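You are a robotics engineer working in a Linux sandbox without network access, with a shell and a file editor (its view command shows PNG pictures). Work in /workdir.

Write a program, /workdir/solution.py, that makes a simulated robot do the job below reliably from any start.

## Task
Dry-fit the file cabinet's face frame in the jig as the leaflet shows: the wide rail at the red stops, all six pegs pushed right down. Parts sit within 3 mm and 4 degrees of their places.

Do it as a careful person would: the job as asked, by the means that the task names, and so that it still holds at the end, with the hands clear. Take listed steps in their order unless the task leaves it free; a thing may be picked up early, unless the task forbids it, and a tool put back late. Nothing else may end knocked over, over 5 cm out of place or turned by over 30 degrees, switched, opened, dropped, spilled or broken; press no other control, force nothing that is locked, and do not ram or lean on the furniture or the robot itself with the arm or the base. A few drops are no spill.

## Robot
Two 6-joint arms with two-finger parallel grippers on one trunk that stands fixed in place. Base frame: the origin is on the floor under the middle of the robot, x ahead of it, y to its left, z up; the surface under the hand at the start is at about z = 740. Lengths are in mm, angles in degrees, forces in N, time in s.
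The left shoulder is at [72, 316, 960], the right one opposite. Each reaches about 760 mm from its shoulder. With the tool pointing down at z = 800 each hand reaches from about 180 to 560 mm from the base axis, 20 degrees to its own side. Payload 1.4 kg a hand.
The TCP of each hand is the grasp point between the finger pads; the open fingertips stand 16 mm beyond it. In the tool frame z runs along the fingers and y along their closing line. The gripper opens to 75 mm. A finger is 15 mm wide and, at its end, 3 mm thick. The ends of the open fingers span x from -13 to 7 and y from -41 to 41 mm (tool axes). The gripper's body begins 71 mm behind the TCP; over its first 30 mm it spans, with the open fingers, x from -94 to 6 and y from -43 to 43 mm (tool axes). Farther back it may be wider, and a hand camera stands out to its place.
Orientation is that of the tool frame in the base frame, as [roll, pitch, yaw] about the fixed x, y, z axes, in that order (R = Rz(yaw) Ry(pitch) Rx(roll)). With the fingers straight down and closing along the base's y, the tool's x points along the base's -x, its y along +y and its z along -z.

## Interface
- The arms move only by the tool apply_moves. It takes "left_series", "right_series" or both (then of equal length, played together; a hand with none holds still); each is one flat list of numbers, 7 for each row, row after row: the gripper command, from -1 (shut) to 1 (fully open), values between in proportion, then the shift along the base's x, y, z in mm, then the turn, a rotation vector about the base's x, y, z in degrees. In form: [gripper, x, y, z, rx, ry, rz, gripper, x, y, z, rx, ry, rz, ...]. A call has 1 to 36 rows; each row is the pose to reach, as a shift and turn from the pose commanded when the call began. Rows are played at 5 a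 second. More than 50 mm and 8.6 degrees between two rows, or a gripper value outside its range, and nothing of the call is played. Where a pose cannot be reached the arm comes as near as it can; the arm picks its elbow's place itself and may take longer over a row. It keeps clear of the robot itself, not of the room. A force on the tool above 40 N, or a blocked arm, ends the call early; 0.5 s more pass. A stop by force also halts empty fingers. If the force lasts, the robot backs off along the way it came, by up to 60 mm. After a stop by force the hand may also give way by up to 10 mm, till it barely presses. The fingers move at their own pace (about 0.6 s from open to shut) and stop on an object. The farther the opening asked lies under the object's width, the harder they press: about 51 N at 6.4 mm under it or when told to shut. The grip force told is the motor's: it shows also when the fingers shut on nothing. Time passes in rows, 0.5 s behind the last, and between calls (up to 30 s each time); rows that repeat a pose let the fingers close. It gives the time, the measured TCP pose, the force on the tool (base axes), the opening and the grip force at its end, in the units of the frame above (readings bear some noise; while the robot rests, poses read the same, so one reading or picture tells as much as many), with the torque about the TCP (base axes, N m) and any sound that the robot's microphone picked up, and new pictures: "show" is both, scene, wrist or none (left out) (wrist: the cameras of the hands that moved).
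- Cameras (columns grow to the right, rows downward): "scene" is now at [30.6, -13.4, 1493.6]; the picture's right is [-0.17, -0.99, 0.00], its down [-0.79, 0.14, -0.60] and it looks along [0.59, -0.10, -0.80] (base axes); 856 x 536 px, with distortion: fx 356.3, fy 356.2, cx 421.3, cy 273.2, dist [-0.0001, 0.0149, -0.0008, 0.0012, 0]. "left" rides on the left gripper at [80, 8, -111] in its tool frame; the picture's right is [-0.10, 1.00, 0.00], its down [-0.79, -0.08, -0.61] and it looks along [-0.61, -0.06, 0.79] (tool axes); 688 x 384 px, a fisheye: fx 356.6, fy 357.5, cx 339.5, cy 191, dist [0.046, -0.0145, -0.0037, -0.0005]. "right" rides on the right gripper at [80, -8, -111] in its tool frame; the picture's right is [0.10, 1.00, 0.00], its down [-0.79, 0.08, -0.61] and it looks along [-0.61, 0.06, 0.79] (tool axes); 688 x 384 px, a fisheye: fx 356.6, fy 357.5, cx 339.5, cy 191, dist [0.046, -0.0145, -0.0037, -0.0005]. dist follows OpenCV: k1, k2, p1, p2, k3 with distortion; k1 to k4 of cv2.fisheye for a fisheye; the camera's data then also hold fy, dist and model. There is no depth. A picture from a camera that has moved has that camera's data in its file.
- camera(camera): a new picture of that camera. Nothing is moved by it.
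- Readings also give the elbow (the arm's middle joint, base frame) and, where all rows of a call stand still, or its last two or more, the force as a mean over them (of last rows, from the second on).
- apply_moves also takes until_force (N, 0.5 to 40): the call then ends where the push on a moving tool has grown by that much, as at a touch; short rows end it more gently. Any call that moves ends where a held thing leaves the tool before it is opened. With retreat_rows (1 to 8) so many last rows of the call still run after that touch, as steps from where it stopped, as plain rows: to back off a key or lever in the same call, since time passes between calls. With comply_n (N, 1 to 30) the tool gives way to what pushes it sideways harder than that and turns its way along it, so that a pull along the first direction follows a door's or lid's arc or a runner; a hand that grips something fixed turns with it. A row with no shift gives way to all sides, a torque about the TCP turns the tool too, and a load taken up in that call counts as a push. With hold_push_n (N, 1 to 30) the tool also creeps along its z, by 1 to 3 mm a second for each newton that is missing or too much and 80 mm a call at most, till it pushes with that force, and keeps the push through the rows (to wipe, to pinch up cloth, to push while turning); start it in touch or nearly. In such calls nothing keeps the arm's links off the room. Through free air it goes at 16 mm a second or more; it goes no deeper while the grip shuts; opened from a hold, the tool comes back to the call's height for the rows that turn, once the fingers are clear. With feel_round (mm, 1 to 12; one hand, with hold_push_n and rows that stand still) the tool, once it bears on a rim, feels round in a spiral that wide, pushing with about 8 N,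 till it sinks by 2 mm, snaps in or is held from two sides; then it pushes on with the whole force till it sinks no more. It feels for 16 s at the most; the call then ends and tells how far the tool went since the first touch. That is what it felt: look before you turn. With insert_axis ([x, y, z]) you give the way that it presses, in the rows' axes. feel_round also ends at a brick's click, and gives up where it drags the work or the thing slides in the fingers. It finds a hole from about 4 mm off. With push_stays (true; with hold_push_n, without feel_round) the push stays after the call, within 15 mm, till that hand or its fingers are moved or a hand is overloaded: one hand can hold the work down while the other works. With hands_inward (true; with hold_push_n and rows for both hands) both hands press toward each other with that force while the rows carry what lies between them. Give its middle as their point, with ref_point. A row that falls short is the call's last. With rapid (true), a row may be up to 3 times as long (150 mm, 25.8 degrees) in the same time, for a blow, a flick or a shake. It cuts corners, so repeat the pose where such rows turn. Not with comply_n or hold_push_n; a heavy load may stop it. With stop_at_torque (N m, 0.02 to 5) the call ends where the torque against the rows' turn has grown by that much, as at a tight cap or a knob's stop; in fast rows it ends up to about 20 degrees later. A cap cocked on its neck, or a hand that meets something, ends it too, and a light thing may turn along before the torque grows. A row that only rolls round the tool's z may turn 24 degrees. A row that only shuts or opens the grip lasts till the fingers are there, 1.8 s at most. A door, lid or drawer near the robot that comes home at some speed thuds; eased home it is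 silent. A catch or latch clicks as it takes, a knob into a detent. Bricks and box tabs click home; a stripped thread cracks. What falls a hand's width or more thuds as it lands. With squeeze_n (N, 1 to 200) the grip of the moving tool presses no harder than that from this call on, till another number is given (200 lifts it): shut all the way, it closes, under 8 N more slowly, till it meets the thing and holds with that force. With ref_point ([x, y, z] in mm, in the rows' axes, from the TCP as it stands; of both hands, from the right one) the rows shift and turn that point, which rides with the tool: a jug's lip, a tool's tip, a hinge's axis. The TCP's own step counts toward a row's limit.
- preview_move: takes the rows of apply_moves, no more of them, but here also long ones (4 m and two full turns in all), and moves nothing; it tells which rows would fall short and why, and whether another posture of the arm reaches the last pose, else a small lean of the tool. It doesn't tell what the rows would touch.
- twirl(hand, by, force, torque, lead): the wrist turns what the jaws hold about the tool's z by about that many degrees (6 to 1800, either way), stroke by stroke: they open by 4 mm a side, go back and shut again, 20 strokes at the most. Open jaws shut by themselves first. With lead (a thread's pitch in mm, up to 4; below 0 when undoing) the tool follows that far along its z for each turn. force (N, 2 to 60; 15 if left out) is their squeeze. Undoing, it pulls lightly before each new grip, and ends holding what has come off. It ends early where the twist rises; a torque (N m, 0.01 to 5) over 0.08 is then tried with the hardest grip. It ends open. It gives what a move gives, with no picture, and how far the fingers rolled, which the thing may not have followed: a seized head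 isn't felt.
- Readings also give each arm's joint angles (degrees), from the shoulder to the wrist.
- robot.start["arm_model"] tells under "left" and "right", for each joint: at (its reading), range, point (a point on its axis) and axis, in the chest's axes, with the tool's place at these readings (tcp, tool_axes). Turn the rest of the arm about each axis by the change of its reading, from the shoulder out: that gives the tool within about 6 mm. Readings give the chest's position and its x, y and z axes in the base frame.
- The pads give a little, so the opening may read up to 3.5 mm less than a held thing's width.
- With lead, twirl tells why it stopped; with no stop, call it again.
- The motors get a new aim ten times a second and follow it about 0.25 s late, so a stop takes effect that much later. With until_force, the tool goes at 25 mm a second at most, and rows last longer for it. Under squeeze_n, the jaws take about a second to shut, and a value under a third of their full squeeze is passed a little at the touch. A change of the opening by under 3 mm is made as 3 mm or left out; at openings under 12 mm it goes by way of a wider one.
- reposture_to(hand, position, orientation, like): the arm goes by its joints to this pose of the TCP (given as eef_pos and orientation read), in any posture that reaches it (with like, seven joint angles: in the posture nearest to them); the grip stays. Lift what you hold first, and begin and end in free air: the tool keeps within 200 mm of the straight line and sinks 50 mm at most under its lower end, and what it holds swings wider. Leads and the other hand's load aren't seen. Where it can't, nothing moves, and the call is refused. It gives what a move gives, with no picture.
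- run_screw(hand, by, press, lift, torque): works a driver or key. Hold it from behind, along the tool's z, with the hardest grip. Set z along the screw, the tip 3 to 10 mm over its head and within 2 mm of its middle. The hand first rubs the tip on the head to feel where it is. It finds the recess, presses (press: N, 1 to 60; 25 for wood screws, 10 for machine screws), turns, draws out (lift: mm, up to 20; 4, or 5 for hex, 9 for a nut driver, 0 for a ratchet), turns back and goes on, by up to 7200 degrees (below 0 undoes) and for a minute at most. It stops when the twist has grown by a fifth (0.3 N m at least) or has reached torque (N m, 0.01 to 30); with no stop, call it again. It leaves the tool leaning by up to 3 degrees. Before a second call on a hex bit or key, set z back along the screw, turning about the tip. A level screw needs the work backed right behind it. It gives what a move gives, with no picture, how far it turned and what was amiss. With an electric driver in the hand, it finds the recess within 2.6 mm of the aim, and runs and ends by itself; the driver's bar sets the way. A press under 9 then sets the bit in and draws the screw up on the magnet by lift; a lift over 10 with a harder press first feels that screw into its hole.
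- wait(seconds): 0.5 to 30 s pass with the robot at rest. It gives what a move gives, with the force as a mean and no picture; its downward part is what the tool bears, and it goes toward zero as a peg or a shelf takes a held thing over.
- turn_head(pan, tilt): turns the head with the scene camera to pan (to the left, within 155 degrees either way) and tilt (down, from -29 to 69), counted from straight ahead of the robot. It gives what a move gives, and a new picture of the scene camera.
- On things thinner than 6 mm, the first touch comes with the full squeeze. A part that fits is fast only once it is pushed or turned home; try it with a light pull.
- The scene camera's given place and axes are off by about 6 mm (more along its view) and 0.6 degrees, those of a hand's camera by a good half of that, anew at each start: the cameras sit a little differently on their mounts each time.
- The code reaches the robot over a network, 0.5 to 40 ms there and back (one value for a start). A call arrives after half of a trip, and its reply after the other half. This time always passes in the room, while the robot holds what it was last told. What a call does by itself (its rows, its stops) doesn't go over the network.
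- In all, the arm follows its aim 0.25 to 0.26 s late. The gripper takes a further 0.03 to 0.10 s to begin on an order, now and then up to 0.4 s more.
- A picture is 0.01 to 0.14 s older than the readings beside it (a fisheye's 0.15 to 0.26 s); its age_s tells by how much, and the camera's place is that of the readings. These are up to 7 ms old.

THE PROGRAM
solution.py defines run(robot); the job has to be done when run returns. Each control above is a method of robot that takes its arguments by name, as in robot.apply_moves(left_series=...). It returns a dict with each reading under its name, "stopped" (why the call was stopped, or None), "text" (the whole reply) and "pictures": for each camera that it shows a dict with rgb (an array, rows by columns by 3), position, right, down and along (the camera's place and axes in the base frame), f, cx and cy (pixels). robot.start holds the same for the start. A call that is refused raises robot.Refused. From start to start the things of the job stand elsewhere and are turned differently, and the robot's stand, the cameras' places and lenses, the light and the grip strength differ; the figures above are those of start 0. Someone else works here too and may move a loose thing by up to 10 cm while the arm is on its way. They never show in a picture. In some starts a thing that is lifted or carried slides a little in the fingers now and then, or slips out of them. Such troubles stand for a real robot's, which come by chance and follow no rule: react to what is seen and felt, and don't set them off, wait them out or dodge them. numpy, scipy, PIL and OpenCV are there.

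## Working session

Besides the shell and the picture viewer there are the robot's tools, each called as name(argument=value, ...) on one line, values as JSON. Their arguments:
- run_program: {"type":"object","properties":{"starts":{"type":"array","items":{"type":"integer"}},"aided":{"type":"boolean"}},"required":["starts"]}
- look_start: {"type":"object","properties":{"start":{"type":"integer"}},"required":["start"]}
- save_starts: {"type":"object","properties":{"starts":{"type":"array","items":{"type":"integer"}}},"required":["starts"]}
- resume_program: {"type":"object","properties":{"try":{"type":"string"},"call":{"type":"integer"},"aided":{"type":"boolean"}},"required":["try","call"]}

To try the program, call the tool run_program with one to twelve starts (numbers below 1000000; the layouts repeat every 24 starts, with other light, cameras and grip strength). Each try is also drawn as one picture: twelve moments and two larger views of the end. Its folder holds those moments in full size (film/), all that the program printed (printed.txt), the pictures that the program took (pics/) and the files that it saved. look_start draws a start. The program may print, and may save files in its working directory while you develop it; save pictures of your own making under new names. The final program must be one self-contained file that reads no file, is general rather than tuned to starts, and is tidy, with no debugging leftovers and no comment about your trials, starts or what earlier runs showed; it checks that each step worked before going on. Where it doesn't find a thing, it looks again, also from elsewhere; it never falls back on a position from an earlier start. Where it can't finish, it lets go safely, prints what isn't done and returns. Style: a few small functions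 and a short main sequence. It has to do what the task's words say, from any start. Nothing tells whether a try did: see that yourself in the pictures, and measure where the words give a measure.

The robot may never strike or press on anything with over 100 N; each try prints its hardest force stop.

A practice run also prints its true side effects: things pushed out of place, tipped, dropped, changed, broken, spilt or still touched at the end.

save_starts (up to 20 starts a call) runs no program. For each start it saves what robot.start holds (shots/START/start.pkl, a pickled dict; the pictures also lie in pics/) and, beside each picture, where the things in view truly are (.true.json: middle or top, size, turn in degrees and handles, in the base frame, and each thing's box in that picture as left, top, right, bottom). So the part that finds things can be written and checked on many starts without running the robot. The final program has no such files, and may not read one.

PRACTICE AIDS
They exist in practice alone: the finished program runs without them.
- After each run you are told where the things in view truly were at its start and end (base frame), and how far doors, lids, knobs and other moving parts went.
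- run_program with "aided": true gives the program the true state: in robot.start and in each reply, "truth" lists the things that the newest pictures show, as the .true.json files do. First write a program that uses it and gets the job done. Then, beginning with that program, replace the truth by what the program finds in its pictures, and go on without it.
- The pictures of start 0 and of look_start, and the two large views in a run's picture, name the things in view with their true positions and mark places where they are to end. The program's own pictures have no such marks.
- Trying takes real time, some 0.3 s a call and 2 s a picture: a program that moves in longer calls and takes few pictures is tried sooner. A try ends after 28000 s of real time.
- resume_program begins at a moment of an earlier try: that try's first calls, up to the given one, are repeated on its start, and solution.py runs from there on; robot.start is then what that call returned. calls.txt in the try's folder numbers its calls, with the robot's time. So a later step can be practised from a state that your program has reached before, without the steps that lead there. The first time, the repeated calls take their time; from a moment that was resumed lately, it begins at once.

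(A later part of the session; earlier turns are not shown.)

View /workdir/runs/033_start1022/film.png

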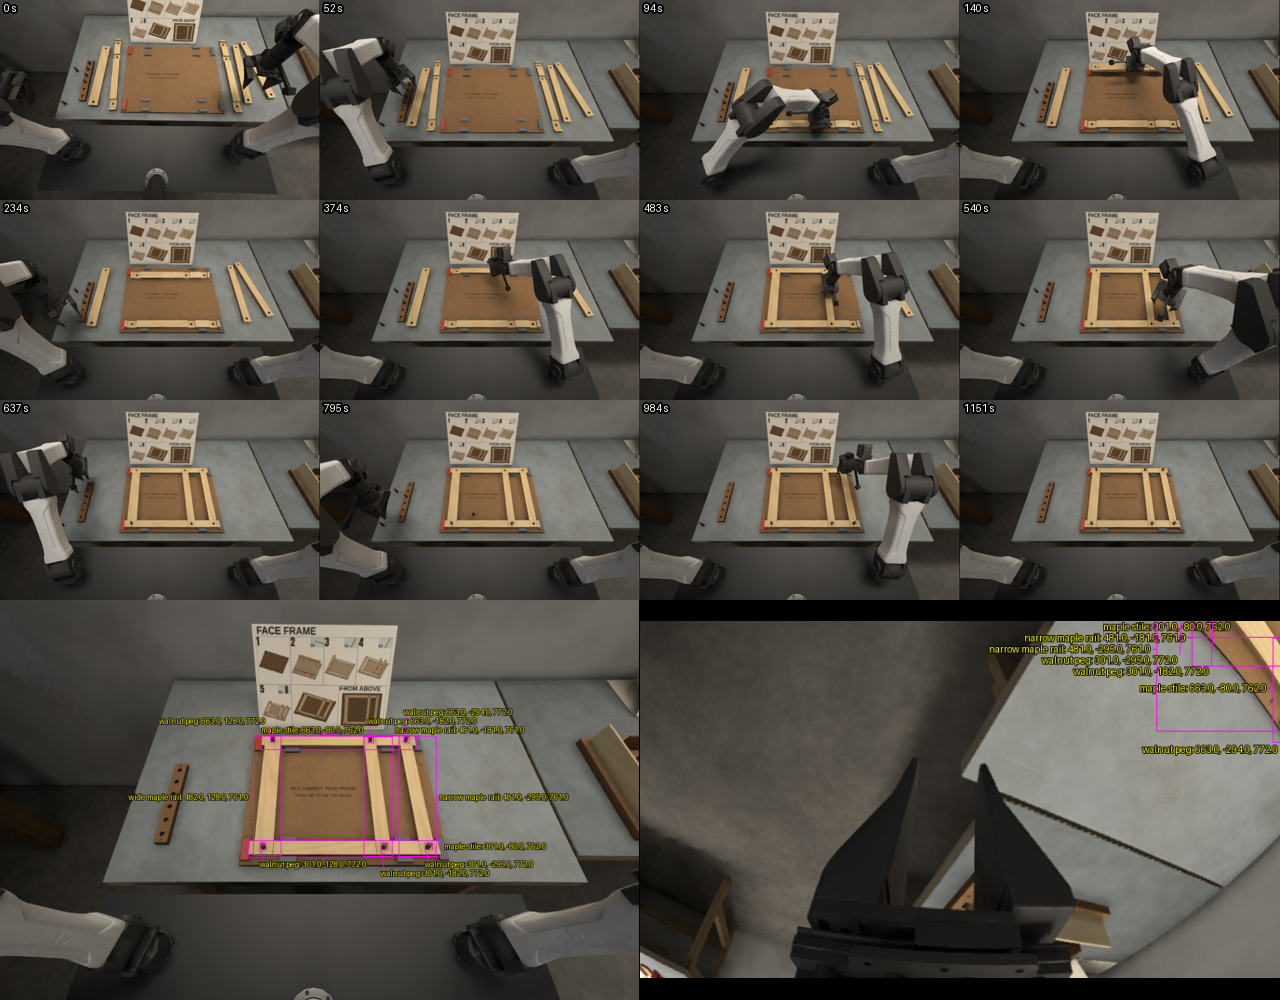

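View /workdir/runs/033_start1019/film.png

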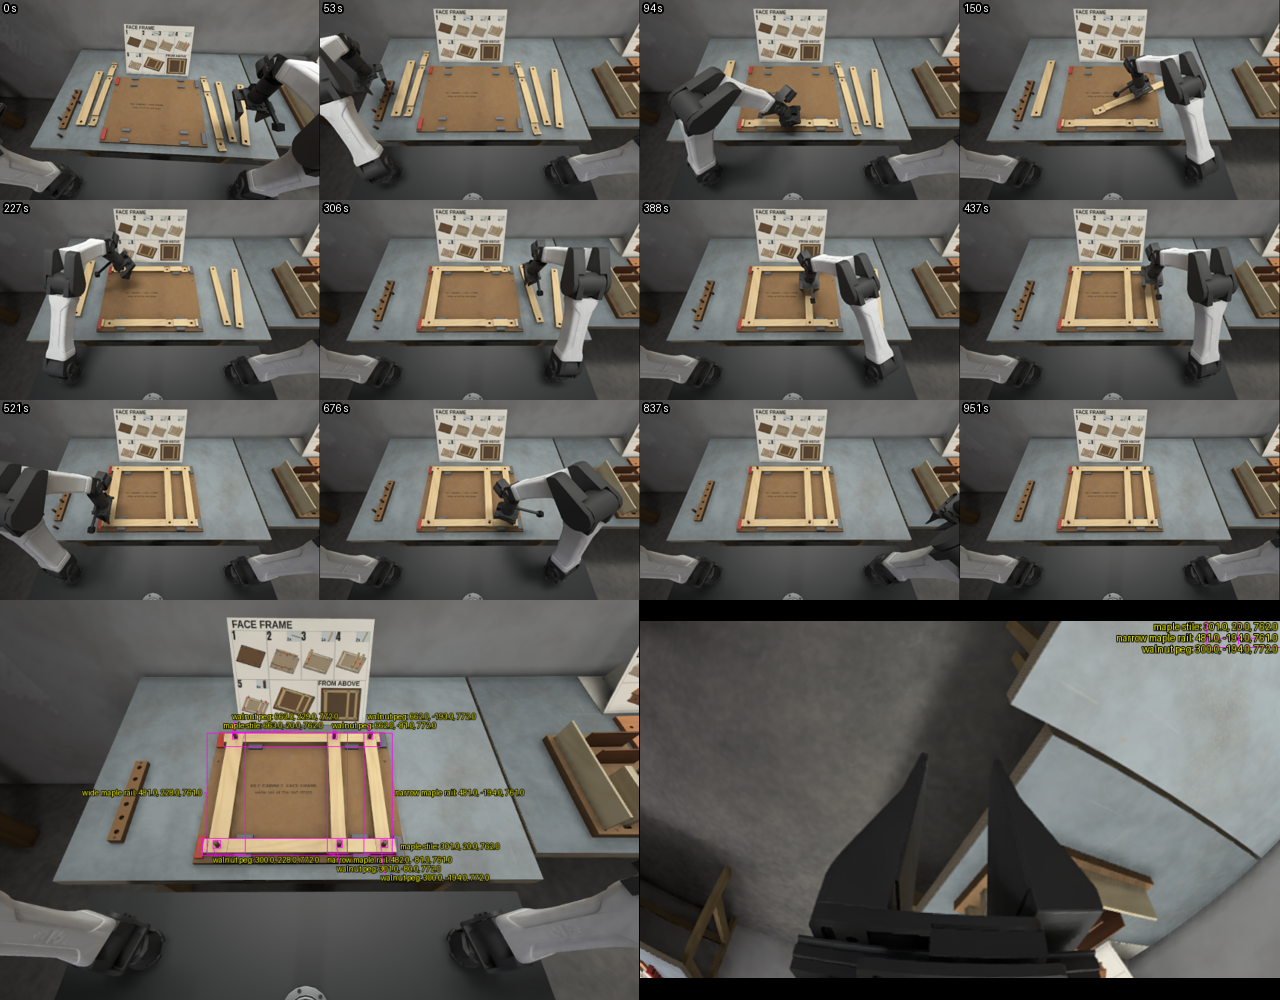

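```bash
cd /workdir && cmp solution.py runs/033_start1022/solution.py && echo same; for s in 1022 1019; do echo == $s; ls runs/033_start$s/pics | grep png | tr '\n' ' '; echo; grep -E "camera|wait" runs/033_start$s/calls.txt | grep -E camera | head -60 | tr '\n' ';'; echo; done; cat /tmp/m.py
```

```text
same
== 1022
000_left.png 000_right.png 000_scene.png 005_scene.png 006_scene.png 011_right.png 018_left.png 022_left.png 025_scene.png 027_left.png 039_scene.png 041_left.png 061_left.png 062_scene.png 068_scene.png 070_right.png 082_scene.png 084_right.png 102_right.png 103_scene.png 109_scene.png 114_right.png 120_left.png 124_left.png 127_left.png 131_left.png 134_left.png 138_left.png 141_left.png 145_left.png 150_scene.png 152_right.png 163_scene.png 165_right.png 177_right.png 178_scene.png 181_right.png 201_right.png 202_scene.png 206_scene.png 208_left.png 216_scene.png 218_left.png 235_left.png 236_scene.png 239_scene.png 241_right.png 250_scene.png 252_right.png 270_right.png 271_scene.png 273_scene.png 275_right.png 285_scene.png 287_right.png 303_right.png 304_scene.png 308_left.png 318_left.png 332_left.png 348_left.png 362_left.png 366_left.png 377_left.png 392_right.png 403_right.png 416_right.png 430_right.png 437_left.png 448_left.png 463_right.png 474_right.png 489_right.png 494_left.png 505_left.png 521_left.png 525_left.png 538_left.png 552_right.png 565_right.png 582_right.png 588_left.png 599_left.png 613_right.png 625_right.png 642_right.png 645_scene.png 
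4 14.1 s camera;8 28.6 s camera;13 46.3 s camera;16 52.8 s camera;18 58.1 s camera;20 59.2 s camera;30 77.2 s camera;32 78.3 s camera;48 101.7 s camera;49 102.0 s camera;53 120.6 s camera;55 121.7 s camera;65 140.1 s camera;67 141.2 s camera;83 164.4 s camera;84 164.7 s camera;89 177.6 s camera;93 187.8 s camera;98 226.8 s camera;101 235.3 s camera;104 243.8 s camera;107 252.0 s camera;110 260.6 s camera;113 268.6 s camera;116 278.4 s camera;119 293.1 s camera;123 319.6 s camera;125 320.7 s camera;136 335.4 s camera;138 336.5 s camera;150 352.3 s camera;151 352.6 s camera;154 358.9 s camera;173 379.4 s camera;174 379.6 s camera;178 394.8 s camera;180 395.9 s camera;188 408.0 s camera;190 409.0 s camera;206 431.3 s camera;207 432.5 s camera;210 443.8 s camera;212 444.9 s camera;221 458.1 s camera;223 459.2 s camera;240 491.6 s camera;241 491.9 s camera;243 496.8 s camera;245 497.9 s camera;255 512.0 s camera;257 513.1 s camera;272 539.8 s camera;273 540.0 s camera;277 552.4 s camera;287 565.7 s camera;300 587.7 s camera;315 611.5 s camera;329 631.0 s camera;332 637.7 s camera;343 659.5 s camera;
== 1019
000_left.png 000_right.png 000_scene.png 006_scene.png 007_scene.png 012_right.png 018_left.png 022_left.png 025_scene.png 027_left.png 040_scene.png 042_left.png 061_left.png 062_scene.png 068_scene.png 070_right.png 081_scene.png 083_right.png 097_scene.png 099_left.png 110_scene.png 112_left.png 124_left.png 125_scene.png 128_left.png 148_left.png 149_scene.png 151_scene.png 153_left.png 164_scene.png 166_left.png 183_left.png 184_scene.png 187_scene.png 189_right.png 204_scene.png 208_right.png 211_scene.png 213_right.png 219_scene.png 221_scene.png 223_right.png 232_scene.png 234_right.png 251_right.png 252_scene.png 254_scene.png 256_right.png 265_scene.png 267_right.png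 283_right.png 284_scene.png 290_left.png 303_left.png 317_left.png 331_left.png 345_left.png 349_left.png 361_left.png 375_left.png 379_left.png 391_left.png 405_right.png 416_right.png 431_right.png 436_left.png 448_left.png 463_left.png 466_left.png 478_left.png 492_right.png 506_right.png 520_right.png 527_left.png 539_left.png 553_right.png 564_right.png 579_right.png 582_scene.png 
5 16.0 s camera;9 30.8 s camera;13 47.3 s camera;16 54.0 s camera;18 59.5 s camera;20 60.5 s camera;30 82.5 s camera;32 83.5 s camera;47 105.7 s camera;48 106.0 s camera;52 124.4 s camera;54 125.5 s camera;63 141.7 s camera;65 142.8 s camera;77 169.3 s camera;79 170.4 s camera;89 184.9 s camera;91 186.0 s camera;102 202.0 s camera;103 202.2 s camera;106 208.6 s camera;124 228.0 s camera;125 228.2 s camera;127 233.4 s camera;129 234.5 s camera;139 248.4 s camera;141 249.5 s camera;157 276.7 s camera;158 277.0 s camera;161 289.9 s camera;163 291.0 s camera;177 313.4 s camera;181 323.8 s camera;183 330.3 s camera;185 331.4 s camera;191 343.1 s camera;193 351.6 s camera;195 352.7 s camera;204 366.9 s camera;206 367.9 s camera;222 395.4 s camera;223 395.7 s camera;225 400.7 s camera;227 401.8 s camera;236 414.6 s camera;238 415.6 s camera;253 442.1 s camera;254 442.3 s camera;260 461.3 s camera;272 480.6 s camera;285 502.5 s camera;298 524.4 s camera;312 543.2 s camera;315 549.2 s camera;327 569.1 s camera;340 584.7 s camera;344 595.8 s camera;355 613.5 s camera;368 642.1 s camera;379 660.1 s camera;
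import sys,cv2,numpy as np
# montage: m.py cols width files...
cols=int(sys.argv[1]);w=int(sys.argv[2]);ims=[cv2.imread(f) for f in sys.argv[3:]]
h=int(w*384/688);ims=[cv2.resize(i,(w,h),interpolation=cv2.INTER_AREA) for i in ims]
while len(ims)%cols: ims.append(ims[0]*0)
cv2.imwrite('/workdir/v/a.png',np.vstack([np.hstack(ims[i:i+cols]) for i in range(0,len(ims),cols)]))
```

```bash
cd /workdir && a=runs/033_start1022/pics; b=runs/033_start1019/pics; python /tmp/m.py 3 520 $a/082_scene.png $a/103_scene.png $a/109_scene.png $b/081_scene.png $b/097_scene.png $b/125_scene.png $b/187_scene.png $b/204_scene.png $b/219_scene.png; cp v/a.png v/b.png; for s in 032_start1001 032_start1004 033_start1017 033_start1020; do echo $s; ls runs/$s/pics | grep scene.png | sed 's/_scene.png//' | tr '\n' ' '; echo; done
```

```text
032_start1001
000 006 007 030 044 059 084 089 105 119 131 151 156 168 188 191 203 224 226 242 247 258 278 563 
032_start1004
000 005 006 023 037 058 065 078 095 107 123 147 149 161 181 184 195 215 217 229 248 269 485 
033_start1017
000 005 006 023 037 059 066 080 098 122 127 139 152 171 176 187 209 211 222 241 377 599 
033_start1020
000 005 006 024 038 053 078 083 095 111 123 143 167 169 181 200 203 219 224 236 257 259 270 287 527 
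```

View /workdir/v/b.png

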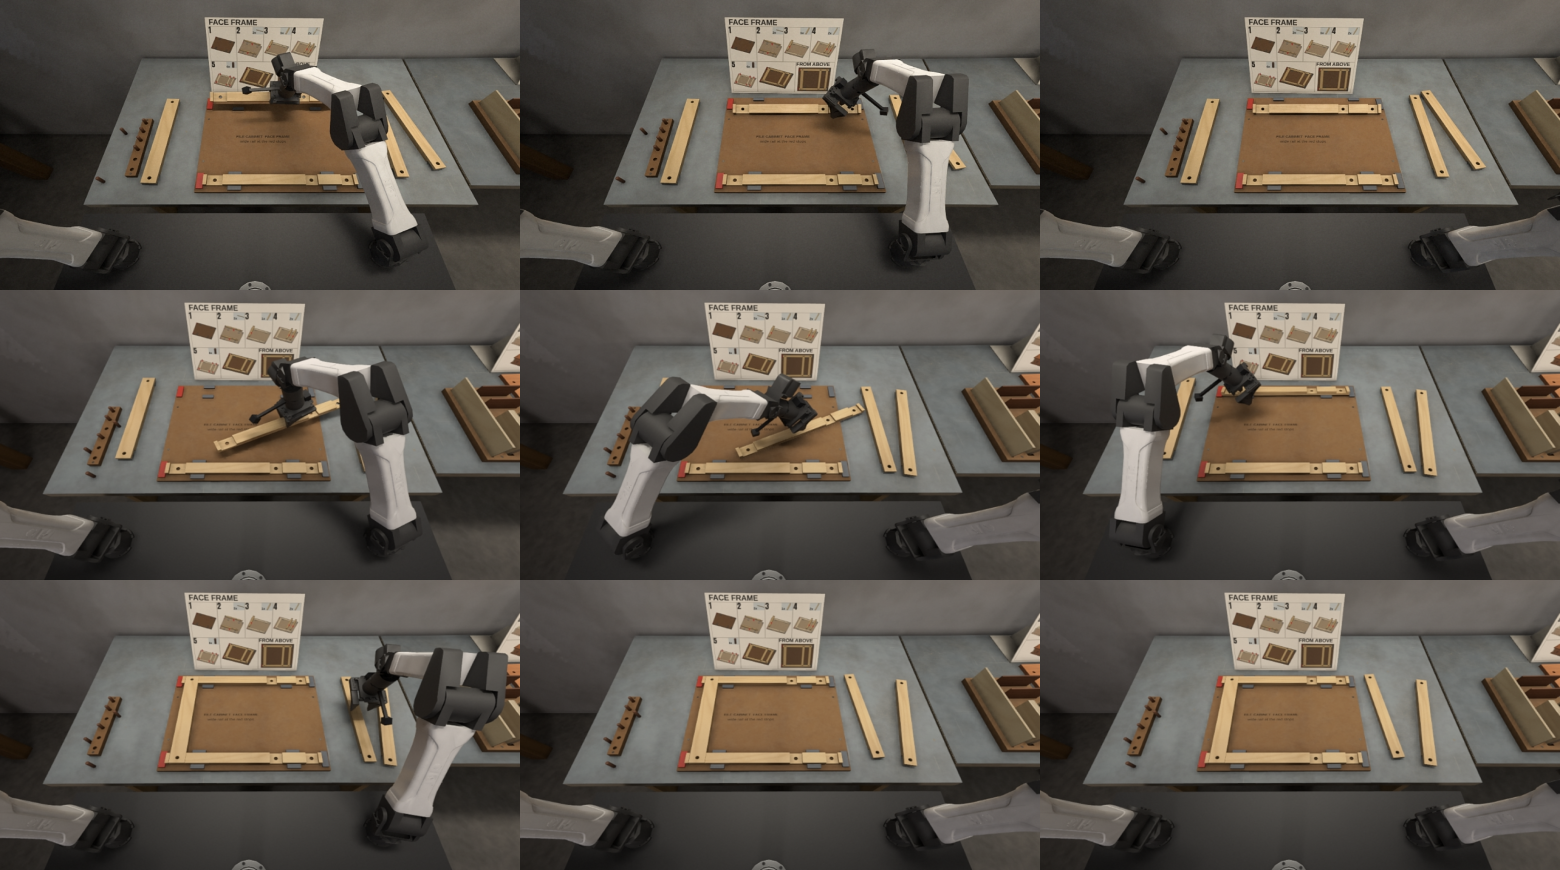

